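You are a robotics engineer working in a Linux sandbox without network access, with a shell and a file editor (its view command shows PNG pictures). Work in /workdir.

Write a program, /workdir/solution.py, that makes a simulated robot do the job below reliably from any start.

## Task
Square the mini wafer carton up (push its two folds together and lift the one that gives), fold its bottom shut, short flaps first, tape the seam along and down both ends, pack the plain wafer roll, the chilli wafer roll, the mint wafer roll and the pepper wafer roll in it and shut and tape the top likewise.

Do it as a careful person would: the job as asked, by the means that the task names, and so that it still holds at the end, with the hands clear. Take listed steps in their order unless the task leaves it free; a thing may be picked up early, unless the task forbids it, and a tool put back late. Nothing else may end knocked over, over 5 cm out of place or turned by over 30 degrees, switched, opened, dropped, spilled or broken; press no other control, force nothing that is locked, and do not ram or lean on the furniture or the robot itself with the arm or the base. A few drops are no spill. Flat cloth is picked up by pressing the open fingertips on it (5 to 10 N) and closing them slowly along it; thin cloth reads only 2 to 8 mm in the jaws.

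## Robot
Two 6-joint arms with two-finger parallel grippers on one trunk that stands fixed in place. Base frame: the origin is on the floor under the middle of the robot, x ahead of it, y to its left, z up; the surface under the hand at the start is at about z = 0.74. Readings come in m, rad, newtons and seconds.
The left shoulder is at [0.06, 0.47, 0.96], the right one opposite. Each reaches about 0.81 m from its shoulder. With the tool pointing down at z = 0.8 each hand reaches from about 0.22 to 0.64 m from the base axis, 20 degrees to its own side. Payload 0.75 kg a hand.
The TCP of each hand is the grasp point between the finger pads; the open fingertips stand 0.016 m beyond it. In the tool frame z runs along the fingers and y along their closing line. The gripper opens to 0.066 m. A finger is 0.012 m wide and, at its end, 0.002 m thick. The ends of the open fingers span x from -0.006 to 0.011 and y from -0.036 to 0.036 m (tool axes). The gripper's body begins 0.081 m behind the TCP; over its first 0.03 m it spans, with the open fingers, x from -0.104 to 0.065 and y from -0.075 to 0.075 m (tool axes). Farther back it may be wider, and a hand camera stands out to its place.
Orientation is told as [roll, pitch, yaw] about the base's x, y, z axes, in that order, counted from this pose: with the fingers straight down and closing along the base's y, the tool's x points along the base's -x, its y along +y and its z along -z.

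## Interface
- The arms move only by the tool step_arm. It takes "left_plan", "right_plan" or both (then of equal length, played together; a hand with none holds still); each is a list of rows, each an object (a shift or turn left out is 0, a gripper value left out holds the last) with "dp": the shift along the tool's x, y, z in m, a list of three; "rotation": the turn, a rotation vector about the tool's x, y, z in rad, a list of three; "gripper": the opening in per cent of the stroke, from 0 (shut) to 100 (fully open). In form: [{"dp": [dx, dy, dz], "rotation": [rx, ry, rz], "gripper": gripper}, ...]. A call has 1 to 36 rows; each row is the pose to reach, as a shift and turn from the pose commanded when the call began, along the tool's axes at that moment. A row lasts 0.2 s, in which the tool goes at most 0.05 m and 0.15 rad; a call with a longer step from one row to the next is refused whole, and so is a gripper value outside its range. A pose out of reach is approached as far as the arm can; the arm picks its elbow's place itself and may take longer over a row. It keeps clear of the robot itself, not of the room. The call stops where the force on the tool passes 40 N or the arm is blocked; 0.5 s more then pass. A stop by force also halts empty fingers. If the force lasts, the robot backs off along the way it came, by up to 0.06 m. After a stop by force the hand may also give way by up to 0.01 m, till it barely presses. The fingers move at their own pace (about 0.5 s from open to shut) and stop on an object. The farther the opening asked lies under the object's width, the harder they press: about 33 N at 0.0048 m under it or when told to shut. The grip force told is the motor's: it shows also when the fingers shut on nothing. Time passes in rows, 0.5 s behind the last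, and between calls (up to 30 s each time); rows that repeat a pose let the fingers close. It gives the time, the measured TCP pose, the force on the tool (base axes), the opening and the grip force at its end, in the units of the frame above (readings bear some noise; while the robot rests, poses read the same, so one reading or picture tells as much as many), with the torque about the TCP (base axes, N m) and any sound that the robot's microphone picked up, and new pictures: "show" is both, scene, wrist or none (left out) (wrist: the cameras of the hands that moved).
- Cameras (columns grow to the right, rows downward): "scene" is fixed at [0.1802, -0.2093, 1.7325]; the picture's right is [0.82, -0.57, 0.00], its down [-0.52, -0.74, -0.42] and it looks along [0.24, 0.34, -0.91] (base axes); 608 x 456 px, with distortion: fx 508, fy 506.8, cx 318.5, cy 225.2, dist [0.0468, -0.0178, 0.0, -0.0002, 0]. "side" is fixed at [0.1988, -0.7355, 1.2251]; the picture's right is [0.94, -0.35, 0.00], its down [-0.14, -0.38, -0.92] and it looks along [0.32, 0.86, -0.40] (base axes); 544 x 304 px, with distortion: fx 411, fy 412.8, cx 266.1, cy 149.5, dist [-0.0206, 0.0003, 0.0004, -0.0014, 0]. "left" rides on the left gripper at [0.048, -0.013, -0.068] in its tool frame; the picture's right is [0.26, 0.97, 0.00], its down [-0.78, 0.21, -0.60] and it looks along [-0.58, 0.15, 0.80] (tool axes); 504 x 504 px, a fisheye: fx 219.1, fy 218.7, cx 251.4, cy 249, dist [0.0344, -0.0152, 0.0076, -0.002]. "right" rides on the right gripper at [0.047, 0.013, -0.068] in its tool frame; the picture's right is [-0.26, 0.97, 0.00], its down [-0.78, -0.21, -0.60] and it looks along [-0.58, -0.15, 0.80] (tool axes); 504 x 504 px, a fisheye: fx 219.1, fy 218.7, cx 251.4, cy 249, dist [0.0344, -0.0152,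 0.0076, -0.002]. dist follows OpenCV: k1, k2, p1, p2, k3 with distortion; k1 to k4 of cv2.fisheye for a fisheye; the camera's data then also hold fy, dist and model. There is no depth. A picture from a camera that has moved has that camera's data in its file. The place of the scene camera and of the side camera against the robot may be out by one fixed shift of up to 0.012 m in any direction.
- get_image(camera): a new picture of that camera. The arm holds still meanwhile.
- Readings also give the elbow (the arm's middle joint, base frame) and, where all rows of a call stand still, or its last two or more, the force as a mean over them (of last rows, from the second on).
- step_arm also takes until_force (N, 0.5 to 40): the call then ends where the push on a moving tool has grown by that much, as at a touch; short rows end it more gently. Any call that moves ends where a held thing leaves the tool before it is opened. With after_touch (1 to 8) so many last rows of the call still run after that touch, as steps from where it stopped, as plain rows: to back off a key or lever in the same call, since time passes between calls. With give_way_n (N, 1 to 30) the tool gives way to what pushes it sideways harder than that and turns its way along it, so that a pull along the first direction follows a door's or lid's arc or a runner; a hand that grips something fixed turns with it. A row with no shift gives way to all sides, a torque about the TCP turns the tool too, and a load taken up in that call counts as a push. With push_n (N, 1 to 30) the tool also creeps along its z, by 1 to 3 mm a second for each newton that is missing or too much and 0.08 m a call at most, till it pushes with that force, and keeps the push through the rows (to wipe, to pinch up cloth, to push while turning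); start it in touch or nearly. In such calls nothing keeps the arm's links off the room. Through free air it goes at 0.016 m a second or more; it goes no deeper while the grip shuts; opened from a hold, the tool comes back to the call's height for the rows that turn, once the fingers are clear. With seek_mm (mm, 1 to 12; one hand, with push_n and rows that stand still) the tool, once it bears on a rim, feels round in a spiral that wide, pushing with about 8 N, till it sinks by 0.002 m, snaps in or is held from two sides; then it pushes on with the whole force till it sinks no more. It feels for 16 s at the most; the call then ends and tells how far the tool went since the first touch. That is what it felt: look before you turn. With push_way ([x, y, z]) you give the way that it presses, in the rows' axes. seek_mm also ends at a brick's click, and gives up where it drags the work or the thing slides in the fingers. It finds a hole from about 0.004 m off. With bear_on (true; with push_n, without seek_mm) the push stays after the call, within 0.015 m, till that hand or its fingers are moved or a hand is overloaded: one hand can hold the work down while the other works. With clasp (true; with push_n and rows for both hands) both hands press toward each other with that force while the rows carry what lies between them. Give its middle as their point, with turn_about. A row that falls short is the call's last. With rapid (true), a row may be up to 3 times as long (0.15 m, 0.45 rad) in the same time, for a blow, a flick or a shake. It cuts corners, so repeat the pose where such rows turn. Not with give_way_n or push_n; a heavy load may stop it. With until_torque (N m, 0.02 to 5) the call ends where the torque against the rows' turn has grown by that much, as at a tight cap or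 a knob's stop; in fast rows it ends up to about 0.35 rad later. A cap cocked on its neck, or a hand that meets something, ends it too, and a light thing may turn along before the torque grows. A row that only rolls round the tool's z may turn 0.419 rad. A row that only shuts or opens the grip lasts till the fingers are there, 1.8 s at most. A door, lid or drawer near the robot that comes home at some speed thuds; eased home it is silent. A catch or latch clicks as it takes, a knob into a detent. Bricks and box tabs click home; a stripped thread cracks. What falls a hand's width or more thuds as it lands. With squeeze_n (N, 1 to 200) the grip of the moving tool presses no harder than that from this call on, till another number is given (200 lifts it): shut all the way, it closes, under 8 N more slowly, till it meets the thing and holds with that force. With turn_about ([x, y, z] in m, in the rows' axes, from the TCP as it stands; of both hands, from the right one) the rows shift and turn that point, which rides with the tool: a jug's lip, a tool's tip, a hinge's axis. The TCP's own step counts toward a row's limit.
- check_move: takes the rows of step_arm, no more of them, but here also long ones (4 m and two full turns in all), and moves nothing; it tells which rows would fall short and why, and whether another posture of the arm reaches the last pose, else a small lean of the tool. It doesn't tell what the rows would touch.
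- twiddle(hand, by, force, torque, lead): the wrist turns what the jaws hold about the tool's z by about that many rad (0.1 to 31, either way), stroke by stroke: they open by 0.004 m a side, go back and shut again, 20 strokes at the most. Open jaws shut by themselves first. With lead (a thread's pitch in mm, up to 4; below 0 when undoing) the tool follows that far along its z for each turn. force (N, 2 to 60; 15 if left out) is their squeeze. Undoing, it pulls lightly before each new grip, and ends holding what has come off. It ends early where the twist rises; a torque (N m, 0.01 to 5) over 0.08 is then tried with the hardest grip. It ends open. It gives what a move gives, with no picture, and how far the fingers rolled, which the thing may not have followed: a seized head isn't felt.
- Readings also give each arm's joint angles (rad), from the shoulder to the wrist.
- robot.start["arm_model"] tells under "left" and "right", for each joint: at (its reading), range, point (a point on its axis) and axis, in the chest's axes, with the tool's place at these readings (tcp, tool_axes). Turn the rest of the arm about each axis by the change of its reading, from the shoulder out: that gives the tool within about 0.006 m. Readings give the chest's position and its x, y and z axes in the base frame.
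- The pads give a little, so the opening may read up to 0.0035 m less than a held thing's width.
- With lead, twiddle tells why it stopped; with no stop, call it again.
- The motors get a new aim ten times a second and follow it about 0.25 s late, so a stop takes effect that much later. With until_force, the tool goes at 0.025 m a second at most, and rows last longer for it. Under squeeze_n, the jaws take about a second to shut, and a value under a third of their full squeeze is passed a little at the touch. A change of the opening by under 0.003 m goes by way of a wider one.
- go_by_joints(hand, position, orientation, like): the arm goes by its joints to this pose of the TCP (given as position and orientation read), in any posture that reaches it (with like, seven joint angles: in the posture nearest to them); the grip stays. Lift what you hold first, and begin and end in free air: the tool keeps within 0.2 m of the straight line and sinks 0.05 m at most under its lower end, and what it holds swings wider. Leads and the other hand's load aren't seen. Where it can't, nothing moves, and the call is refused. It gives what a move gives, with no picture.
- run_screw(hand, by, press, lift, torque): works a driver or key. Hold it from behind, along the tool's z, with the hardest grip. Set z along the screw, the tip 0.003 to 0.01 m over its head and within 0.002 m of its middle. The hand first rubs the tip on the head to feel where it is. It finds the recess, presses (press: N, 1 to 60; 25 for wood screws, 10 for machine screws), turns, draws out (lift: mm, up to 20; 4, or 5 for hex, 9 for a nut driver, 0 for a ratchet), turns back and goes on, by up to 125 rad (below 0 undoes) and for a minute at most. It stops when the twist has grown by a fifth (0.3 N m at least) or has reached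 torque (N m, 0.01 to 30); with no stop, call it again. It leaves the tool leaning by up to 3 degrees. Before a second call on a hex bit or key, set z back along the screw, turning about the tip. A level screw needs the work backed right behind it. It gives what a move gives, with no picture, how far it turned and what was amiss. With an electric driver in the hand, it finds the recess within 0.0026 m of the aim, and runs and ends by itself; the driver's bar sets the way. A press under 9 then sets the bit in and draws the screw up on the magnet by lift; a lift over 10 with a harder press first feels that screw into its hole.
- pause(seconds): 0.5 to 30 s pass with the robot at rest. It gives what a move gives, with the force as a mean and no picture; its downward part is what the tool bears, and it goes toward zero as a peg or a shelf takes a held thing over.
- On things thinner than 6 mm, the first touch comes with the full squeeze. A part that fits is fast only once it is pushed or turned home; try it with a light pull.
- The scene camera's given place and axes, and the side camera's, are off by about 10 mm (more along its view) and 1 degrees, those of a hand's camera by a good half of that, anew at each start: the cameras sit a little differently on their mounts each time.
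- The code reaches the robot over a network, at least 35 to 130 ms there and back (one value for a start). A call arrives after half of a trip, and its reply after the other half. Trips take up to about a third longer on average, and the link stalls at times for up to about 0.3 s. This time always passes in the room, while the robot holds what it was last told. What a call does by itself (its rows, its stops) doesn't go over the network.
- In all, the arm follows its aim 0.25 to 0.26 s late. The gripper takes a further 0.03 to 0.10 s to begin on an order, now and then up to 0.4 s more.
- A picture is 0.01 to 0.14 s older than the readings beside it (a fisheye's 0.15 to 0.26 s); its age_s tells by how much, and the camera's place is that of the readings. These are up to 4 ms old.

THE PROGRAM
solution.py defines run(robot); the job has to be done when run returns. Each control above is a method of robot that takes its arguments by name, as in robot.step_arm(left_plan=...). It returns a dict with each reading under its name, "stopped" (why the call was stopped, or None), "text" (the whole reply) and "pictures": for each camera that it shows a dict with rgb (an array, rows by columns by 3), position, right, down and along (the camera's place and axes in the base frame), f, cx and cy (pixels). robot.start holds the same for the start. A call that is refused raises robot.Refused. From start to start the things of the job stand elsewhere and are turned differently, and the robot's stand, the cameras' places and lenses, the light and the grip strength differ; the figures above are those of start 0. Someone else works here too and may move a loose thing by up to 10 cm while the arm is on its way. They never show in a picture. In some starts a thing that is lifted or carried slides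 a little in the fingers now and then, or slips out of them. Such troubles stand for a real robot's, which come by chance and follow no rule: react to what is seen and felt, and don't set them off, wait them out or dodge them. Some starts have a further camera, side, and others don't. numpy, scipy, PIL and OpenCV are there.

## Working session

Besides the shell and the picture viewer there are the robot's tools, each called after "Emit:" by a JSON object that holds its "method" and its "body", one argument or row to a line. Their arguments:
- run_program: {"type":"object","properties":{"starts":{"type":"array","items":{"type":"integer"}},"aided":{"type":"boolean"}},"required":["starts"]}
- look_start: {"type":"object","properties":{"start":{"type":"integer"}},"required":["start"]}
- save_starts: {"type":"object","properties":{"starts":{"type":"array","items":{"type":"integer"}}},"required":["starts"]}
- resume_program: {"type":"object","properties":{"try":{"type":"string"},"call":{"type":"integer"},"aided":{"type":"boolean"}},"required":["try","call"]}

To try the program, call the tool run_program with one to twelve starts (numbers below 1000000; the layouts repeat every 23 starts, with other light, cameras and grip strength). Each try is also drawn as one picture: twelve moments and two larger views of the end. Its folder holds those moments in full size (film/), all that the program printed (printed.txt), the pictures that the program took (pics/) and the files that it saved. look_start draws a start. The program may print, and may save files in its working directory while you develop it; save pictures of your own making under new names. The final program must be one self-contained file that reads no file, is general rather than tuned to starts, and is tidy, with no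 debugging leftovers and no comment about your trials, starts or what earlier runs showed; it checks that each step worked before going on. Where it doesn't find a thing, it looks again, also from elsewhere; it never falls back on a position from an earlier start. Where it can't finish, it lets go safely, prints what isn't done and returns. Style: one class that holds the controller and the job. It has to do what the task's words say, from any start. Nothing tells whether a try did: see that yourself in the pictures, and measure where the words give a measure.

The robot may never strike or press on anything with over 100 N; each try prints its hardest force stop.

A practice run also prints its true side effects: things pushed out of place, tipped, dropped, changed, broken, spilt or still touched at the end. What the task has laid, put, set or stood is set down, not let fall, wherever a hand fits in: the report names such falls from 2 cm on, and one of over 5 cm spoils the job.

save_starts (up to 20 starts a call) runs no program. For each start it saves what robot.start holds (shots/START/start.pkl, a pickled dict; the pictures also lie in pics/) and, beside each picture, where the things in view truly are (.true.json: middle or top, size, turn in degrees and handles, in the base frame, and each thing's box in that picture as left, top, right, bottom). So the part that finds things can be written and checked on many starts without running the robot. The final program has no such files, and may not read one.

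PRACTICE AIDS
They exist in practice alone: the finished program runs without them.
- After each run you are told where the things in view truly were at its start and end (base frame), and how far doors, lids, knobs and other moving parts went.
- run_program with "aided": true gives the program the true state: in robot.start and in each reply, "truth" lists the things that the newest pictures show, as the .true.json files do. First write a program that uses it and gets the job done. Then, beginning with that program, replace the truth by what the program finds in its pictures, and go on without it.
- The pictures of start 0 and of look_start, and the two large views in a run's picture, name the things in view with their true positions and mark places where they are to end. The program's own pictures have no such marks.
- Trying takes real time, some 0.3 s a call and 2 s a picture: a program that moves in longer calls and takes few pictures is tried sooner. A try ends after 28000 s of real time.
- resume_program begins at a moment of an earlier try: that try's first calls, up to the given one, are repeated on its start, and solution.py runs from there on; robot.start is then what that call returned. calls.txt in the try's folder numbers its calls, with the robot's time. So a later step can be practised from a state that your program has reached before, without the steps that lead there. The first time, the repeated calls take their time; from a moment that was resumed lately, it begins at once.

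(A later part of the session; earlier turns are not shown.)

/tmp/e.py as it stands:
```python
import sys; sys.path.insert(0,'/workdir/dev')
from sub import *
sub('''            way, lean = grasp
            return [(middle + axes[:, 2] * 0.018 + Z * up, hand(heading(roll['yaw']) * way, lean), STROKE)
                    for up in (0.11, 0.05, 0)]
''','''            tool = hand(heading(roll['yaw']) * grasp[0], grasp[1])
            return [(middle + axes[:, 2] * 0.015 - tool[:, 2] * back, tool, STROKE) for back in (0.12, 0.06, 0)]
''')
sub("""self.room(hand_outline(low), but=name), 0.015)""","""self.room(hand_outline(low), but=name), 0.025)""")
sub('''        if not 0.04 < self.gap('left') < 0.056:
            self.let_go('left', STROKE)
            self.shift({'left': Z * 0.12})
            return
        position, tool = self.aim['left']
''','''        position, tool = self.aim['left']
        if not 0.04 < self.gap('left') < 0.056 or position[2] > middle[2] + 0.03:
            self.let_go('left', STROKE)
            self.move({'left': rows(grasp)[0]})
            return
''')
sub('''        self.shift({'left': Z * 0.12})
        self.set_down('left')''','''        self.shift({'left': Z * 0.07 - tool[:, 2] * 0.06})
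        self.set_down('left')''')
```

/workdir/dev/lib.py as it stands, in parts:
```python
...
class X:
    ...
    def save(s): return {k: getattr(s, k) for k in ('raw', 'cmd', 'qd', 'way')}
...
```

```bash
cd /workdir && cp dev/solution_129.py solution.py && wc -l solution.py && diff -r /tmp/src_129 src | head -250
```

```text
1820 solution.py
diff -r /tmp/src_129/0_head.py src/0_head.py
6a7
> import itertools
57a59,60
> # How a roll can rest on the table (height, lean): lying, on a tapered end, and upright.
> ROLL_RESTS = (ROLL_RADIUS, 90), (0.043, 31), (0.051, 0)
diff -r /tmp/src_129/3_find.py src/3_find.py
243a244,271
>     @staticmethod
>     def roll_frame(roll):
>         """A roll's middle and its axes: across its crimped ends, along them, and toward its upper end."""
>         return np.array([roll['x'], roll['y'], roll['z']]), turn(Z, roll['yaw']) @ turn(Y, roll['lean'])
> 
>     def fit_standing_roll(self, shots, name, near):
>         """A roll that stands on its end, or None: it shows at one spot in all views, higher than a lying one."""
>         def parts(roll):
>             middle, axes = self.roll_frame(roll)
>             outline = np.vstack([disc(0 * Z, X * ROLL_RADIUS, Y * ROLL_RADIUS, Z * 0.036),
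>                                  slab(0 * Z, Y * 0.026, Z * 0.051)])
>             return [(middle + outline @ axes.T, name)]
> 
>         points = self.grid(near * [1, 1, 0] + Z * (TABLE + 0.07) - (X + Y) * 0.3, X * 0.002, Y * 0.002, 300, 300)
>         lit = np.array([self.tints(shot, points)[2] for shot in shots], np.float32)
>         shares = [cv2.dilate(self.shares(shot, points, [name])[0][..., 0], np.ones((3, 3))) for shot in shots]
>         filled = cv2.blur(np.maximum(shares, 1 - lit).min(axis=0) * (lit.sum(axis=0) > 2), (21, 21))
>         x, y, _ = points.reshape(-1, 3)[filled.argmax()]
>         self.note('filled', filled.max(), x, y)
>         if filled.max() < 0.4:
>             return None
>         spread = {'x': 0.03, 'y': 0.03, 'yaw': 40}
>         fits = [self.fit(shots, parts, dict(x=x, y=y, z=TABLE + z, yaw=yaw, lean=lean), spread, (40, 60, 120))
>                 for z, lean in ROLL_RESTS for yaw in range(0, 360 if lean % 90 else 180, 60)]
>         roll, fitting = max(fits, key=lambda fit: fit[1])
>         self.note('standing', fitting, *roll.values(), [round(float(fit[1]), 2) for fit in fits])
>         return roll if fitting > 0.5 and roll['lean'] < 90 else None
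> 
diff -r /tmp/src_129/7_pack.py src/7_pack.py
45a46,93
>     def lay_over(self, name, roll):
>         """Take a roll that stands on its end from above, and lay it down where there is most room."""
>         middle, axes = self.roll_frame(roll)
> 
>         def hand(along, lean):
>             return frame(along * sin(lean) - Z * cos(lean), -along)
> 
>         def rows(grasp):
>             tool = hand(heading(roll['yaw']) * grasp[0], grasp[1])
>             return [(middle + axes[:, 2] * 0.015 - tool[:, 2] * back, tool, STROKE) for back in (0.12, 0.06, 0)]
> 
>         def merit(grasp):
>             low = rows(grasp)[-1]
>             room = min(*self.clearance('left', low)[[1, 2, 4]], self.room(hand_outline(low), but=name), 0.025)
>             return room + 0.02 * min(self.leeway('left', rows(grasp)), 0.45)
> 
>         def space(spot):
>             return min(self.room(slab(spot, X * 0.03, Y * 0.05, 0 * Z), but=name), 0.06) - 0.1 * abs(spot[0] - 0.38)
> 
>         grasps = sorted(((1, 20), (1, 0), (1, 35), (-1, 35)), key=merit, reverse=True)
>         grasp = next((grasp for grasp in grasps if self.allowed('left', rows(grasp))), None)
>         if not grasp:
>             raise RuntimeError(f'the {name} roll stands out of reach')
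>         spot = max((np.array([x, y, TABLE + ROLL_RADIUS]) for x in np.arange(0.28, 0.5, 0.02) for y in (0.38, 0.45)),
>                    key=space)
>         self.travel({'left': rows(grasp)[0]})
>         with contextlib.suppress(RuntimeError):
>             self.move({'left': rows(grasp)[1:]}, 0.01, hold=2, until_force=12)
>         self.grip('left', 0, squeeze_n=12)
>         position, tool = self.aim['left']
>         if not 0.04 < self.gap('left') < 0.056 or position[2] > middle[2] + 0.03:
>             self.let_go('left', STROKE)
>             self.move({'left': rows(grasp)[0]})
>             return
>         self.load['left'] = slab(middle - position, *(axes * [ROLL_RADIUS, ROLL_RADIUS, 0.052]).T) @ tool
>         self.put_down['left'] = 'return_roll', (spot, hand(Y, grasp[0] * roll['lean'] + grasp[1] - 40))
>         self.rolls[name] = spot, 90
>         self.shift({'left': Z * 0.07 - tool[:, 2] * 0.06})
>         self.set_down('left')
> 
>     def see_roll(self, name):
>         """Look for a roll from several sides, and lay it down if it stands on its end."""
>         near = self.rolls[name][0]
>         shots = [shot for view, _ in itertools.islice(self.views('left', near, ()), 4) for shot in view]
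>         if roll := self.fit_standing_roll(shots, name, near):
>             self.lay_over(name, roll)
>         self.find_roll(name, self.rolls[name][0], () if roll else shots)
> 
47,51c95,101
<         for _ in range(4):
<             middle, grasp = self.rolls[name][0], self.roll_grasp(name)
<             self.travel({'left': self.roll_row(middle, *grasp, 0.1, STROKE)})
<             self.find_roll(name, middle, [self.snap('left')])
<             middle, yaw = self.rolls[name]
---
>         for attempt in range(4):
>             if attempt or self.misses:
>                 self.see_roll(name)
>             grasp, last = self.roll_grasp(name), self.rolls[name]
>             self.travel({'left': self.roll_row(last[0], *grasp, 0.1, STROKE)})
>             found = self.fit_roll([self.snap('left')], name, last[0])
>             middle, yaw = self.rolls[name] = found or last
54c104,105
<             if (np.array(distance(self.aim['left'], self.roll_row(middle, along, tilt, 0.1))) < (0.012, 0.15)).all():
---
>             off = distance(self.aim['left'], self.roll_row(middle, along, tilt, 0.1))
>             if found and off[0] < 0.012 and off[1] < 0.15:
```

```bash
cd /workdir && OMP_NUM_THREADS=1 timeout 200 python dev/tabs2.py 130_ ; cat dev/e.py; cat src/7_pack.py
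```

```text
21
def run(robot):
    robot.start={**robot.start,'pictures':{h:robot.get_image(camera=h)['pictures'][h] for h in HANDS}}
    j=Dev(robot); j.cams=['scene']; j.checking=False
    j.note=lambda *a: print('  ',*[f'{v:.3f}' if isinstance(v,(float,np.floating)) else v for v in a])
    Dev.state=lambda self:{}
    j.box=dict(x=0.375,y=0.017,z=TABLE+LONG_HINGE+CARD/2,yaw=90,roll=90,shear=89,lower=90,**dict.fromkeys(FLAPS,0))
    C={'offset': {'left': [0.003726659148057618, -0.0041894374008527475, 0.004084073742700876, -0.008113762146679667, 0.029971769584039628, 0.05656321300843938], 'right': [4.875971936433097e-05, 0.00591150298884098, -0.007602006411786104, 0.0023049513716508715, 0.03889874978501051, -0.021973916761267635]}, 'mount': {'left': [[0.05333865130218781, -0.011307988191950825, -0.07254441190788705], [[0.25738816190849556, -0.7676678445711562, -0.586887906265618], [0.9662900223050979, 0.2007595092092077, 0.16118068201770064], [-0.005909898728332108, -0.60858992751569, 0.7934628997145786]]], 'right': [[0.04084181444915888, 0.00944697369329538, -0.06582461532959445], [[-0.25550034700367213, -0.7815340237177344, -0.5691433408664037], [0.9668028513309342, -0.20444277262428667, -0.15328209086540565], [0.0034379266105307956, -0.5894130321712123, 0.8078245218903415]]]}, 'white': {'left': [0.008968669982760247, 0.016438726343159793], 'right': [-0.006920442844573493, 0.0]}, 'foot': 0.6035625477508151}
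    for h in HANDS: j.offset[h]=np.array(C['offset'][h]); j.mount[h]=tuple(map(np.array,C['mount'][h])); j.white[h]=np.array(C['white'][h]); j.take_over(h)
    j.leaflet_foot=C['foot']; j.retreat(); shots=()
    j.gun=j.gun_place=j.search_gun(np.array([0.42,-0.36,TABLE]),shots)
    for name in ROLLS[1:]: j.find_roll(name,np.array([0.42,0.3,TABLE+0.012]),shots)
    j.rolls['plain']=np.array([0.226,0.271,TABLE+ROLL_RADIUS]),91
    j.find_box(); j.taped={'bottom'}; j.misses=[(-Y,0)]
    j.verbose=True; j.see_roll('plain'); j.verbose=False; print(j.rolls['plain'])
    if j.rolls['plain'][0][1]>0.33:
        j.misses=[]; j.see_packed(); j.pack('plain'); print(j.see_packed())

    # ------------------------------------------------------------------ packing

    @staticmethod
    def roll_row(middle, along, tilt, up=0.0, gap=None):
        """The left hand round a roll. It leans back along the roll, and by `tilt` round it; tilted far, it takes the
        roll less deep, to keep the lower finger off the table."""
        upright = turn(along, tilt) @ Z
        return (middle + along * 0.022 + upright * (0.008 + 0.004 * ramp(abs(tilt), 18, 27)) + Z * up,
                frame(along * sin(20) - upright * cos(20), -along), gap)

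    def roll_grasp(self, name):
        """The way along a roll and the tilt that leave the hand within reach and clearest of all else. Grasps like
        those that have just missed come last."""
        middle, yaw = self.rolls[name]

        def rows(grasp):
            return [self.roll_row(middle, *grasp, up, STROKE) for up in (0.18, 0.1, 0)]

        def merit(grasp):
            (along, tilt), low = grasp, rows(grasp)[-1]
            _, deck, leaflet, _, box = self.clearance('left', low)
            room = min(deck - 0.008, leaflet, box, self.room(hand_outline(low), but=name), 0.01)
            misses = sum(along @ way > 0 and tilt == angle for way, angle in self.misses)
            return room + 0.02 * min(self.leeway('left', rows(grasp)), 0.45) - 0.0001 * abs(tilt) + 0.001 * along[1] \
                - 0.01 * misses

        grasps = [(heading(yaw + back), tilt) for back in (0, 180) for tilt in range(-27, 28, 9)]
        for grasp in sorted(grasps, key=merit, reverse=True):
            if self.allowed('left', rows(grasp)):
                return grasp
        raise RuntimeError(f'the {name} roll is out of reach')

    def roll_sits(self, name):
        """Whether a roll is felt in the left hand and shows as far back as it belongs, or as the camera sees; held by
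        its end, it would catch on the flaps."""
        (position, axes), (front, rear) = self.pose('left'), self.load['left'].reshape(4, 2, 3).mean(axis=0)
        points = position + self.grid(rear - Y * 0.03, Y * 0.001, unit(front - rear) * 0.001, 61, 40) @ axes.T
        shot = self.snap('left')
        lit = self.tints(shot, points)[2]
        rearmost = lit * (np.cumsum(lit, axis=0) <= 14)
        share = (self.shares(shot, points, [name])[0][..., 0] * rearmost).sum() / (1 + rearmost.sum())
        self.note('sits', name, share, self.gap('left'))
        return 0.04 < self.gap('left') < 0.056 and share > 0.03

    def lay_over(self, name, roll):
        """Take a roll that stands on its end from above, and lay it down where there is most room."""
        middle, axes = self.roll_frame(roll)

        def hand(along, lean):
            return frame(along * sin(lean) - Z * cos(lean), -along)

        def rows(grasp):
            tool = hand(heading(roll['yaw']) * grasp[0], grasp[1])
            return [(middle + axes[:, 2] * 0.015 - tool[:, 2] * back, tool, STROKE) for back in (0.12, 0.06, 0)]

        def merit(grasp):
            low = rows(grasp)[-1]
            room = min(*self.clearance('left', low)[[1, 2, 4]], self.room(hand_outline(low), but=name), 0.025)
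            return room + 0.02 * min(self.leeway('left', rows(grasp)), 0.45)

        def space(spot):
            return min(self.room(slab(spot, X * 0.03, Y * 0.05, 0 * Z), but=name), 0.06) - 0.1 * abs(spot[0] - 0.38)

        grasps = sorted(((1, 20), (1, 0), (1, 35), (-1, 35)), key=merit, reverse=True)
        grasp = next((grasp for grasp in grasps if self.allowed('left', rows(grasp))), None)
        if not grasp:
            raise RuntimeError(f'the {name} roll stands out of reach')
        spot = max((np.array([x, y, TABLE + ROLL_RADIUS]) for x in np.arange(0.28, 0.5, 0.02) for y in (0.38, 0.45)),
                   key=space)
        self.travel({'left': rows(grasp)[0]})
        with contextlib.suppress(RuntimeError):
            self.move({'left': rows(grasp)[1:]}, 0.01, hold=2, until_force=12)
        self.grip('left', 0, squeeze_n=12)
        position, tool = self.aim['left']
        if not 0.04 < self.gap('left') < 0.056 or position[2] > middle[2] + 0.03:
            self.let_go('left', STROKE)
            self.move({'left': rows(grasp)[0]})
            return
        self.load['left'] = slab(middle - position, *(axes * [ROLL_RADIUS, ROLL_RADIUS, 0.052]).T) @ tool
        self.put_down['left'] = 'return_roll', (spot, hand(Y, grasp[0] * roll['lean'] + grasp[1] - 40))
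        self.rolls[name] = spot, 90
        self.shift({'left': Z * 0.07 - tool[:, 2] * 0.06})
        self.set_down('left')

    def see_roll(self, name):
        """Look for a roll from several sides, and lay it down if it stands on its end."""
        near = self.rolls[name][0]
        shots = [shot for view, _ in itertools.islice(self.views('left', near, ()), 4) for shot in view]
        if roll := self.fit_standing_roll(shots, name, near):
            self.lay_over(name, roll)
        self.find_roll(name, self.rolls[name][0], () if roll else shots)

    def take_roll(self, name):
        for attempt in range(4):
            if attempt or self.misses:
                self.see_roll(name)
            grasp, last = self.roll_grasp(name), self.rolls[name]
            self.travel({'left': self.roll_row(last[0], *grasp, 0.1, STROKE)})
            found = self.fit_roll([self.snap('left')], name, last[0])
            middle, yaw = self.rolls[name] = found or last
            along, tilt = heading(yaw) * np.sign(heading(yaw) @ grasp[0]), grasp[1]
            self.note('roll', *middle[:2], yaw, *along[:2], tilt)
            off = distance(self.aim['left'], self.roll_row(middle, along, tilt, 0.1))
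            if found and off[0] < 0.012 and off[1] < 0.15:
                break
        else:
            raise RuntimeError(f'the {name} roll does not stay in its place')
        self.misses.append(grasp)
        rows = [self.roll_row(middle, along, tilt, up) for up in (0.05, 0)]
        with contextlib.suppress(RuntimeError):
            self.move({'left': rows}, 0.01, hold=2, until_force=12)
        if self.pose('left')[0][2] > rows[-1][0][2] + 0.006:
            raise RuntimeError(f'the hand does not get down round the {name} roll')
        self.grip('left', 0, squeeze_n=12)
        position, axes = self.aim['left']
        self.load['left'] = slab(middle - position, along * 0.052, np.cross(along, Z) * ROLL_RADIUS,
                                 Z * ROLL_RADIUS) @ axes
        if not self.roll_sits(name):
            self.let_go('left', STROKE)
            raise RuntimeError(f'the {name} roll is not well between the fingers')
        self.put_down['left'] = 'return_roll', (position, axes)
        self.shift({'left': Z * 0.18})
        self.misses = []

    def return_roll(self, pose):
        """Set the held roll down where it was taken, on an arc that lays it flat if it has swung in the fingers."""
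        position, axes = pose
        back = unit(axes[:, 0] * [1, 1, 0])
        rows = [(position + back * (0.05 - 0.07 * cos(angle)) + Z * 0.07 * sin(angle), axes, None)
                for angle in range(75, -1, -15)]
        self.travel({'left': (rows[0][0] + Z * 0.08, axes, None)})
        with contextlib.suppress(RuntimeError):
            self.move({'left': rows}, speed=0.012, hold=2, until_force=14)
        self.let_go('left', STROKE)
        self.shift({'left': Z * 0.15})

    def berth_row(self, hand, spot, up, gap=None):
        """The hand round a roll that lies across the carton, `spot` along it. It tilts so as to clear the end flaps."""
        centre, axes = self.box_frame(self.box)
        across = heading(self.box['yaw'] - 90)
        middle = centre * [1, 1, 0] + axes[:, 0] * spot + across * 0.005 + Z * (TABLE + 2 * CARD + ROLL_RADIUS)
        return self.roll_row(middle, across, 16 * np.sign(spot) * ramp(abs(spot), 0.03, 0.06), up, gap)

    def berth(self):
        """The spot along the carton that is farthest from the packed rolls, and how far it is from them."""
        spots = np.linspace(0.06, -0.06, 61)
        room = [min((abs(spot - other) for other in self.packed.values()), default=1) for spot in spots]
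        return spots[np.argmax(room)], max(room)

    def make_room(self):
        """Put the shut fingers between two packed rolls and open them, so that the rolls go to the carton's ends."""
        spots = sorted(self.packed.values())
        entry, end = min((((low + high) / 2, ROLL_RADIUS * (2 * k + 2 - len(spots)))
                          for k, (low, high) in enumerate(zip(spots, spots[1:]))), key=lambda way: abs(way[0] - way[1]))
        entry = np.clip(entry, -0.06, 0.06)
        self.note('room', entry, end)
        self.sweep(self.berth_row, [(0, 0.17, 0), (entry * 0.6, 0.14, 0), (entry, 0.05, 0)], 4, ['left'])
        self.sweep(self.berth_row, [(entry, 0.05, 0), (entry, 0.002, 0), (end, 0.002, 0.02), (end, 0.002, STROKE)], 7,
                   ['left'], hold=3)
        self.sweep(self.berth_row, [(end, 0.002, 0.05), (end, 0.06, 0.05), (0, 0.17, STROKE)], 4, ['left'])

    def lay_roll(self, name):
        """Set the held roll down across the carton, and let go only where it lies on the floor."""
        spot = self.berth()[0]
        self.note('berth', *self.berth())
        self.approach_box(lambda hand: self.berth_row(hand, spot * 0.6, 0.17), ['left'])
        if not self.roll_sits(name):
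            raise RuntimeError(f'the {name} roll has slid in the fingers')
        self.sweep(self.berth_row, [(spot * 0.6, 0.17), (spot, 0.05), (spot, -0.002)], 8, ['left'], hold=2)
        landed = self.pose('left')[0][2] - self.aim['left'][0][2] < 0.014 and self.roll_sits(name)
        if landed:
            self.let_go('left', 0.058)
        self.shift({'left': Z * 0.045 - heading(self.box['yaw']) * spot * 0.2 * landed}, speed=0.008)
        self.move({'left': [self.berth_row('left', spot * 0.5, 0.11), self.berth_row('left', 0, 0.17)]}, speed=0.015)
        if not landed:
            raise RuntimeError(f'the {name} roll does not get down flat on the floor')

    def see_packed(self):
        """Look down into the carton, and note where along it each roll lies."""
        self.centre_box(PACKING_SITE, 0)
        self.travel({'left': self.berth_row('left', 0, 0.17, STROKE)}, hold=3)
        shots, (centre, axes) = [self.snap('left')], self.box_frame(self.box)
        self.packed = {}
        for name in ROLLS:
            found = self.fit_roll(shots, name, centre, 0.14)
            if found and (np.abs((found[0] - centre) @ axes[:, :2]) < (LENGTH / 2, WIDTH / 2)).all():
                self.packed[name] = float((found[0] - centre) @ axes[:, 0])
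        self.note('packed', *self.packed.values())
        return self.packed

    def pack(self, name):
        for _ in range(2):
            if self.berth()[1] < 0.056:
                self.approach_box(lambda hand: self.berth_row(hand, 0, 0.17, STROKE), ['left'])
                self.make_room()
                self.see_packed()
        self.take_roll(name)
        self.lay_roll(name)
        self.find_box(['right'])
```

View /tmp/a.png

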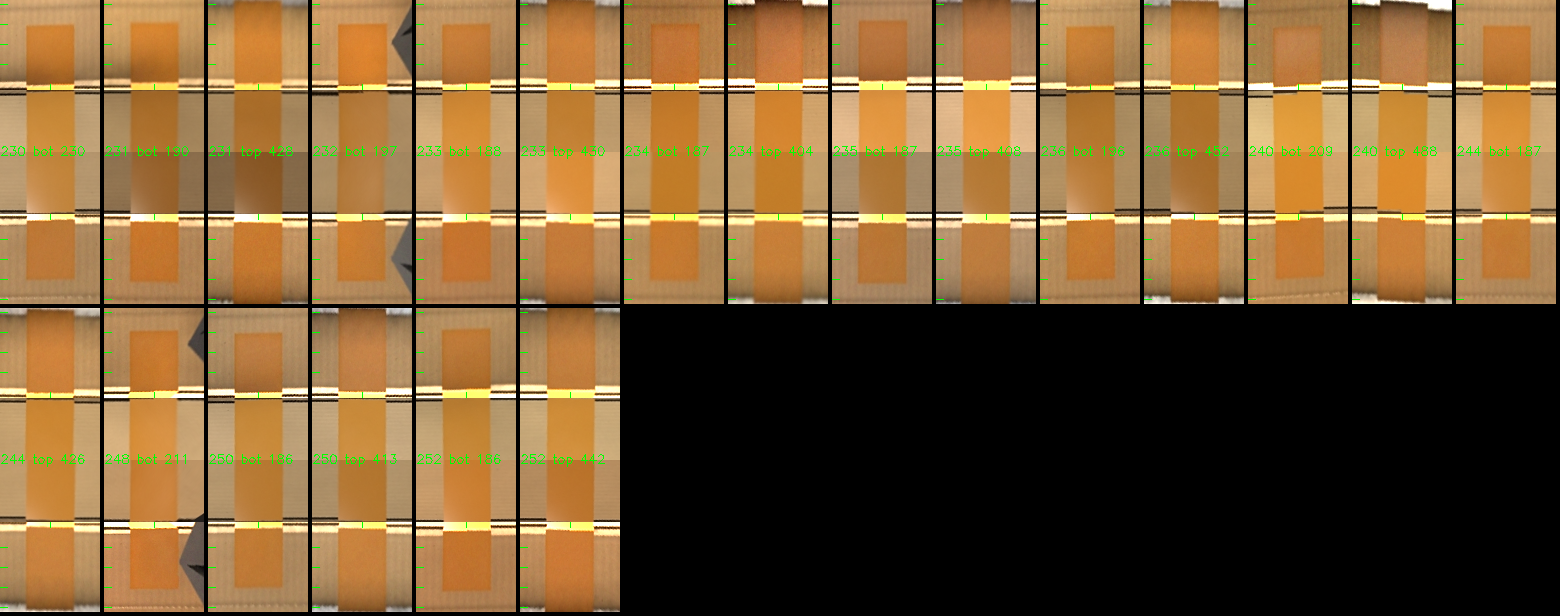

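```bash
cd /workdir && ls -d */130_start232 */130_start248 */137* */136* 2>/dev/null; D=$(ls -d */130_start232); ls $D $D/film; E=$(ls -d */137*); ls $E $E/pics; cat $E/printed.txt | tail -50; tail -30 $E/calls.txt
```

```text
runs/130_start232
runs/130_start248
runs/136_start230
runs/137_start230
runs/130_start232:
calls.txt
film
film.png
pics
printed.txt
solution.py

runs/130_start232/film:
00_0s.png
01_35s.png
02_66s.png
03_138s.png
04_178s.png
05_227s.png
06_283s.png
07_353s.png
08_453s.png
09_634s.png
10_782s.png
11_921s.png
runs/137_start230:
calls.txt
film
film.png
moves.txt
notes.txt
pics
printed.txt
shot_10.pkl
shot_12.pkl
shot_14.pkl
shot_16.pkl
shot_18.pkl
shot_20.pkl
shot_22.pkl
shot_23.pkl
shot_25.pkl
shot_27.pkl
shot_29.pkl
shot_31.pkl
solution.py
state_1.pkl
state_10.pkl
state_11.pkl
state_12.pkl
state_13.pkl
state_14.pkl
state_15.pkl
state_16.pkl
state_17.pkl
state_18.pkl
state_19.pkl
state_2.pkl
state_20.pkl
state_21.pkl
state_22.pkl
state_23.pkl
state_24.pkl
state_25.pkl
state_26.pkl
state_27.pkl
state_28.pkl
state_29.pkl
state_3.pkl
state_30.pkl
state_31.pkl
state_33.pkl
state_34.pkl
state_35.pkl
state_36.pkl
state_4.pkl
state_5.pkl
state_7.pkl
state_9.pkl

runs/137_start230/pics:
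339_right.json
339_right.png
340_left.json
340_left.png
341_right.json
341_right.png
351_right.json
351_right.png
353_right.json
353_right.png
355_right.json
355_right.png
357_left.json
357_left.png
359_left.json
359_left.png
361_left.json
361_left.png
363_left.json
363_left.png
364_right.json
364_right.png
366_left.json
366_left.png
368_left.json
368_left.png
370_left.json
370_left.png
372_left.json
372_left.png
   fit_gun 0
   fit_gun 0
   fit_gun 0.991 0.297 -0.362 9.932 0
   filled 0.747 0.194 0.235
   standing 0.626 0.207 0.228 0.783 144.675 31 [0.45, 0.45, 0.45, 0.46, 0.49, 0.62, 0.63, 0.45, 0.44, 0.45, 0.46, 0.47]
#34 lay_over |l 204,228,809 e=8,-7,29 F=1,-1,1 g=66/0 
#35 lay_over |l 204,228,808 e=8,-7,28 F=1,-0,2 g=43/10 
#36 lay_over |l 210,222,837 e=0,0,0 F=0,0,1 g=31/0  STOP stopped in row 3 (left hand): the held thing left the tool; the comman
Traceback (most recent call last):
  File "solution.py", line 2041, in run
    j.verbose=True; j.see_roll('plain'); j.verbose=False; print(j.rolls['plain'])
                    ~~~~~~~~~~^^^^^^^^^
  File "solution.py", line 1711, in see_roll
    self.lay_over(name, roll)
    ~~~~~~~~~~~~~^^^^^^^^^^^^
  File "solution.py", line 1703, in lay_over
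    self.shift({'left': Z * 0.07 - tool[:, 2] * 0.06})
    ~~~~~~~~~~^^^^^^^^^^^^^^^^^^^^^^^^^^^^^^^^^^^^^^^^
  File "solution.py", line 360, in shift
    self.move({hand: (self.aim[hand][0] + by, self.aim[hand][1], None) for hand, by in shifts.items()}, **options)
    ~~~~~~~~~^^^^^^^^^^^^^^^^^^^^^^^^^^^^^^^^^^^^^^^^^^^^^^^^^^^^^^^^^^^^^^^^^^^^^^^^^^^^^^^^^^^^^^^^^^^^^^^^^^^^^
  File "solution.py", line 357, in move
    self.play(tracks, **options)
    ~~~~~~~~~^^^^^^^^^^^^^^^^^^^
  File "solution.py", line 1960, in play
    try: CartonJob.play(self, tracks, **o)
         ~~~~~~~~~~~~~~^^^^^^^^^^^^^^^^^^^
  File "solution.py", line 344, in play
    raise RuntimeError(self.reply['stopped'] or 'an arm has fallen short of its aim')
RuntimeError: stopped in row 3 (left hand): the held thing left the tool; the commanded pose is now the measured one
307 630.7 s go_by_joints
308 632.5 s step_arm
309 632.5 s get_image
310 634.1 s step_arm
311 634.2 s get_image
312 636.0 s step_arm
313 636.0 s get_image
314 638.8 s step_arm
315 638.9 s get_image
316 639.9 s step_arm
317 639.9 s get_image
318 640.9 s step_arm
319 641.0 s get_image
320 643.2 s step_arm
321 643.2 s get_image
322 643.3 s get_image
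323 645.4 s step_arm
324 645.4 s get_image
325 646.8 s step_arm
326 646.8 s get_image
327 648.6 s step_arm
328 648.7 s get_image
329 650.2 s step_arm
330 650.3 s get_image
331 655.3 s check_move
332 663.2 s step_arm
333 666.3 s step_arm
334 670.9 s step_arm
335 673.8 s step_arm
336 674.9 s step_arm
```

```bash
cd /workdir && grep -n "def clearance" -A32 src/*.py | head -60; grep -n "DECK" src/*.py | head; grep -n "def move" -A50 src/*.py | head -90
```

```text
src/1_motion.py:165:    def clearance(self, hand, pose):
src/1_motion.py-166-        """How far a hand and its load keep from the table's things, the deck, the leaflet and the other hand."""
src/1_motion.py-167-        points = pose[0] + np.vstack([HAND_HULL, self.load[hand]]) @ pose[1].T
src/1_motion.py-168-        x, _, z = points.T
src/1_motion.py-169-        other = self.aim['left' if hand == 'right' else 'right']
src/1_motion.py-170-        room = [z - 0.8, np.maximum(x - DECK, z - DECK_TOP),
src/1_motion.py-171-                (self.leaflet_foot - x) * sin(60) + (z - TABLE) * cos(60),
src/1_motion.py-172-                np.linalg.norm(points - other[0] + other[1][:, 2] * 0.08, axis=1) - 0.11]
src/1_motion.py-173-        return np.array([part.min() for part in room] + [self.apart(self.box, points) if self.box else 1])
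src/1_motion.py-174-
src/1_motion.py-175-    def allowed(self, hand, rows):
src/1_motion.py-176-        """Whether the arm can follow some rows without coming nearer to the robot's body than the robot lets it."""
src/1_motion.py-177-        if self.leeway(hand, rows) < 0:
src/1_motion.py-178-            return False
src/1_motion.py-179-        position, axes = self.sent[hand]
src/1_motion.py-180-        plan = [{'dp': (axes.T @ (place - position)).tolist(), 'rotation': rotation_vector(axes.T @ turned).tolist()}
src/1_motion.py-181-                for place, turned in (forward(hand, self.solve(hand, row)) for row in rows)]
src/1_motion.py-182-        return "robot's body" not in self.robot.check_move(**{hand + '_plan': plan})['text']
src/1_motion.py-183-
src/1_motion.py-184-    def route(self, hand, goal):
src/1_motion.py-185-        """Joint postures that lead to the goal's through free air."""
src/1_motion.py-186-        start = self.joints[hand]
src/1_motion.py-187-
src/1_motion.py-188-        def room(q):
src/1_motion.py-189-            return self.clearance(hand, forward(hand, q + self.offset[hand]))
src/1_motion.py-190-
src/1_motion.py-191-        def free(a, b):
src/1_motion.py-192-            needed = np.minimum(0.025, np.minimum(room(a), room(b)) - 0.003)
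src/1_motion.py-193-            shares = np.linspace(0, 1, 3 + int(np.abs(b - a).max() / 0.05))[1:-1]
src/1_motion.py-194-            return all((room(a + (b - a) * share) >= needed).all() for share in shares)
src/1_motion.py-195-
src/1_motion.py-196-        def raised(q, height):
src/1_motion.py-197-            position, axes = forward(hand, q + self.offset[hand])
src/0_head.py:19:DECK, DECK_TOP = 0.165, 0.835
src/1_motion.py:170:        room = [z - 0.8, np.maximum(x - DECK, z - DECK_TOP),
src/3_find.py:158:        mask = cv2.medianBlur(((found / seen > 0.5) & (points[..., 0] > DECK + 0.015)).astype(np.uint8), 3)
src/5_shut.py:108:        aside = np.clip(2 * (DECK + 0.105 - nearest), 0, 0.06)
src/1_motion.py:130:    def move(self, goals, speed=0.025, spin=0.1, rows=1, **options):
src/1_motion.py-131-        """Straight lines through one row, or a list of rows, for each hand; `speed` and `spin` are per row."""
src/1_motion.py-132-        goals = {hand: goal if isinstance(goal, list) else [goal] for hand, goal in goals.items()}
src/1_motion.py-133-        tracks, last = {hand: [] for hand in goals}, dict(self.aim)
src/1_motion.py-134-        for k in range(max(map(len, goals.values()))):
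src/1_motion.py-135-            leg = {hand: goal[min(k, len(goal) - 1)] for hand, goal in goals.items()}
src/1_motion.py-136-            spans = np.array([distance(last[hand], row) for hand, row in leg.items()])
src/1_motion.py-137-            count = max(rows, math.ceil((spans / (speed, spin)).max() - 1e-6))
src/1_motion.py-138-            for hand, row in leg.items():
src/1_motion.py-139-                tracks[hand] += [(*pose, row[2]) for pose in between(last[hand], row, count)]
src/1_motion.py-140-            last = leg
src/1_motion.py-141-        self.play(tracks, **options)
src/1_motion.py-142-
src/1_motion.py-143-    def shift(self, shifts, **options):
src/1_motion.py-144-        self.move({hand: (self.aim[hand][0] + by, self.aim[hand][1], None) for hand, by in shifts.items()}, **options)
src/1_motion.py-145-
src/1_motion.py-146-    def sweep(self, row_at, keys, rows, hands=HANDS, **options):
src/1_motion.py-147-        """Follow `row_at(hand, *key)` while the key glides through `keys`, in `rows` rows from each to the next."""
src/1_motion.py-148-        keys = np.array(keys, float)
src/1_motion.py-149-        steps = [a + (b - a) * k / rows for a, b in zip(keys, keys[1:]) for k in range(1, rows + 1)]
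src/1_motion.py-150-        self.play({hand: [row_at(hand, *key) for key in [keys[0]] + steps] for hand in hands}, **options)
src/1_motion.py-151-
src/1_motion.py-152-    def grip(self, hand, gap, **options):
src/1_motion.py-153-        self.play({hand: [(*self.aim[hand], gap)]}, hold=3, **options)
src/1_motion.py-154-
src/1_motion.py-155-    def let_go(self, hand, gap):
src/1_motion.py-156-        self.load[hand] = np.zeros((0, 3))
src/1_motion.py-157-        self.grip(hand, gap, squeeze_n=200)
src/1_motion.py-158-
src/1_motion.py-159-    def press(self, push, rows=4):
src/1_motion.py-160-        self.play({hand: [(*self.aim[hand], None)] * rows for hand in push}, push=push, hold=2)
src/1_motion.py-161-
src/1_motion.py-162-    def release(self, shifts, **options):
src/1_motion.py-163-        self.shift(shifts, push=dict.fromkeys(shifts, np.zeros(3)), rise=1, **options)
src/1_motion.py-164-
src/1_motion.py-165-    def clearance(self, hand, pose):
src/1_motion.py-166-        """How far a hand and its load keep from the table's things, the deck, the leaflet and the other hand."""
src/1_motion.py-167-        points = pose[0] + np.vstack([HAND_HULL, self.load[hand]]) @ pose[1].T
src/1_motion.py-168-        x, _, z = points.T
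src/1_motion.py-169-        other = self.aim['left' if hand == 'right' else 'right']
src/1_motion.py-170-        room = [z - 0.8, np.maximum(x - DECK, z - DECK_TOP),
src/1_motion.py-171-                (self.leaflet_foot - x) * sin(60) + (z - TABLE) * cos(60),
src/1_motion.py-172-                np.linalg.norm(points - other[0] + other[1][:, 2] * 0.08, axis=1) - 0.11]
src/1_motion.py-173-        return np.array([part.min() for part in room] + [self.apart(self.box, points) if self.box else 1])
src/1_motion.py-174-
src/1_motion.py-175-    def allowed(self, hand, rows):
src/1_motion.py-176-        """Whether the arm can follow some rows without coming nearer to the robot's body than the robot lets it."""
src/1_motion.py-177-        if self.leeway(hand, rows) < 0:
src/1_motion.py-178-            return False
src/1_motion.py-179-        position, axes = self.sent[hand]
src/1_motion.py-180-        plan = [{'dp': (axes.T @ (place - position)).tolist(), 'rotation': rotation_vector(axes.T @ turned).tolist()}
```

```bash
cd /workdir && tail -12 runs/137_start230/moves.txt; ls runs/137_start230/film; python - <<'E'
from PIL import Image
import glob
ims=[Image.open(sorted(glob.glob(f'runs/130_start{s}/film/*'))[-1]).convert('RGB') for s in (232,248)]
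print([i.size for i in ims])
W=sum(i.size[0] for i in ims); o=Image.new('RGB',(W,ims[0].size[1])); x=0
for i in ims: o.paste(i,(x,0)); x+=i.size[0]
o.save('/tmp/b.png')
E
sed -n 85,129p src/1_motion.py; grep -n "HAND_HULL" -A6 src/0_head.py | head -30
```

```text
#15 travel |l 467,339,912 e=1,0,0 F=-4,1,0 g=66/0 
#17 travel |l 467,339,912 e=1,0,1 F=-3,1,0 g=66/0 
#19 travel |l 467,339,912 e=1,0,0 F=-3,1,-0 g=66/0 
#21 travel |l 391,172,988 e=1,2,-1 F=4,-2,1 g=66/0 |r 376,-139,993 e=-1,-1,-1 F=-2,-2,0 g=66/0 
#24 travel |l 273,309,923 e=1,-1,-1 F=2,-1,-0 g=66/0 
#26 travel |l 349,321,1002 e=0,-2,-1 F=-3,1,-2 g=66/0 
#28 travel |l 190,323,1000 e=2,0,-3 F=3,-2,1 g=66/0 
#30 travel |l 218,172,1004 e=-1,-1,0 F=-0,3,-1 g=66/0 
#33 travel |l 232,210,894 e=2,-2,0 F=-2,2,0 g=66/0 
#34 lay_over |l 204,228,809 e=8,-7,29 F=1,-1,1 g=66/0 
#35 lay_over |l 204,228,808 e=8,-7,28 F=1,-0,2 g=43/10 
#36 lay_over |l 210,222,837 e=0,0,0 F=0,0,1 g=31/0  STOP stopped in row 3 (left hand): the held thing left the tool; the comman
00_620s.png
01_620s.png
02_620s.png
03_655s.png
04_655s.png
05_655s.png
06_655s.png
07_655s.png
08_655s.png
09_675s.png
10_675s.png
11_675s.png
[(640, 400), (640, 400)]
    def commands(self, hand, track, push, rise):
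        """For each row: the command that makes up for the joints' lag and adds the push, and the arm's state."""
        q, way, rows = self.joints[hand], self.way[hand], []
        for k, row in enumerate(track):
            goal = self.solve(hand, row, q)
            if goal is None or np.abs(goal - q).max() > 0.8:
                raise RuntimeError(f'the {hand} arm does not reach {np.round(row[0], 3)}')
            way, q = np.clip(way + (goal - q) / 0.002, -1, 1), goal
            force = self.push[hand] + (push - self.push[hand]) * min(1, (k + 1) / rise)
            give = jacobian(hand, q)[:3].T @ force / JOINT_STIFFNESS if force.any() else 0
            rows.append((forward(hand, q + joint_lag(q, way) + give), row[:2], q, way, row[2]))
        return rows

    def play(self, tracks, push=None, rise=None, hold=1, **options):
        """Run one list of rows for each hand. `push` (a force for each hand) builds up over `rise` rows and stays."""
        count = max(map(len, tracks.values()))
        push = {hand: np.array((push or {}).get(hand, self.push[hand]), float) for hand in tracks}
        plans = {hand: self.commands(hand, track + track[-1:] * (count + hold - len(track)), push[hand], rise or count)
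                 for hand, track in tracks.items()}
        rows, last = [], dict(self.sent)
        for k in range(count + hold):
            spans = np.array([distance(last[hand], plan[k][0]) for hand, plan in plans.items()])
            pieces = max(1, math.ceil((spans / (0.049, 0.147)).max()))
            lines = {hand: between(last[hand], plan[k][0], pieces) for hand, plan in plans.items()}
            rows += [{hand: (lines[hand][j], *plans[hand][k][1:]) for hand in plans} for j in range(pieces)]
            last = {hand: plan[k][0] for hand, plan in plans.items()}
        self.push.update(push)
        for first in range(0, len(rows), 36):
            chunk, arguments = rows[first:first + 36], dict(options)
            for hand in plans:
                position, axes = self.sent[hand]
                arguments[hand + '_plan'] = [
                    {'dp': (axes.T @ (command[0] - position)).tolist(),
                     'rotation': rotation_vector(axes.T @ command[1]).tolist(),
                     **({} if gap is None else {'gripper': float(np.clip(100 * gap / STROKE, 0, 100))})}
                    for command, *_, gap in (row[hand] for row in chunk)]
            self.call('step_arm', **arguments)
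            for hand in plans:
                self.sent[hand], self.aim[hand], self.joints[hand], self.way[hand] = chunk[-1][hand][:4]
            short = any(distance(self.pose(hand), self.aim[hand])[0] > 0.04 and not push[hand].any() for hand in plans)
            if self.reply['stopped'] or short:
                for hand in HANDS:
                    self.take_over(hand)
                raise RuntimeError(self.reply['stopped'] or 'an arm has fallen short of its aim')

32:HAND_HULL = np.array(
33-    [(0, y, TIP) for y in (-0.035, 0, 0.035)] + [(x, y, -0.035) for x in (-0.012, 0.012) for y in (-0.048, 0.048)]
34-    + [(x, y, z) for x in (-0.028, 0.028) for y in (-0.075, -0.03, 0.03, 0.075) for z in (-0.081, -0.111)]
35-    + [(x, y, z) for x in (-0.104, -0.065) for y in (-0.022, 0.022) for z in (-0.096, -0.13)]
36-    + [(0.065, y, -0.066) for y in (-0.025, 0.025)]
37-    + [(x, y, -0.2) for x in (-0.035, 0.035) for y in (-0.035, 0.035)])
38-CALIBRATION_POSTURES = np.array([
--
122:    return position + np.vstack([backs, HAND_HULL[7:]]) @ axes.T
123-
124-
125-def between(start, end, count):
126-    """`count` evenly spaced poses after `start`, the last one at `end`."""
127-    swing = rotation_vector(end[1] @ start[1].T)
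128-    return [(start[0] + (end[0] - start[0]) * k / count, rotation(swing * k / count) @ start[1])
```

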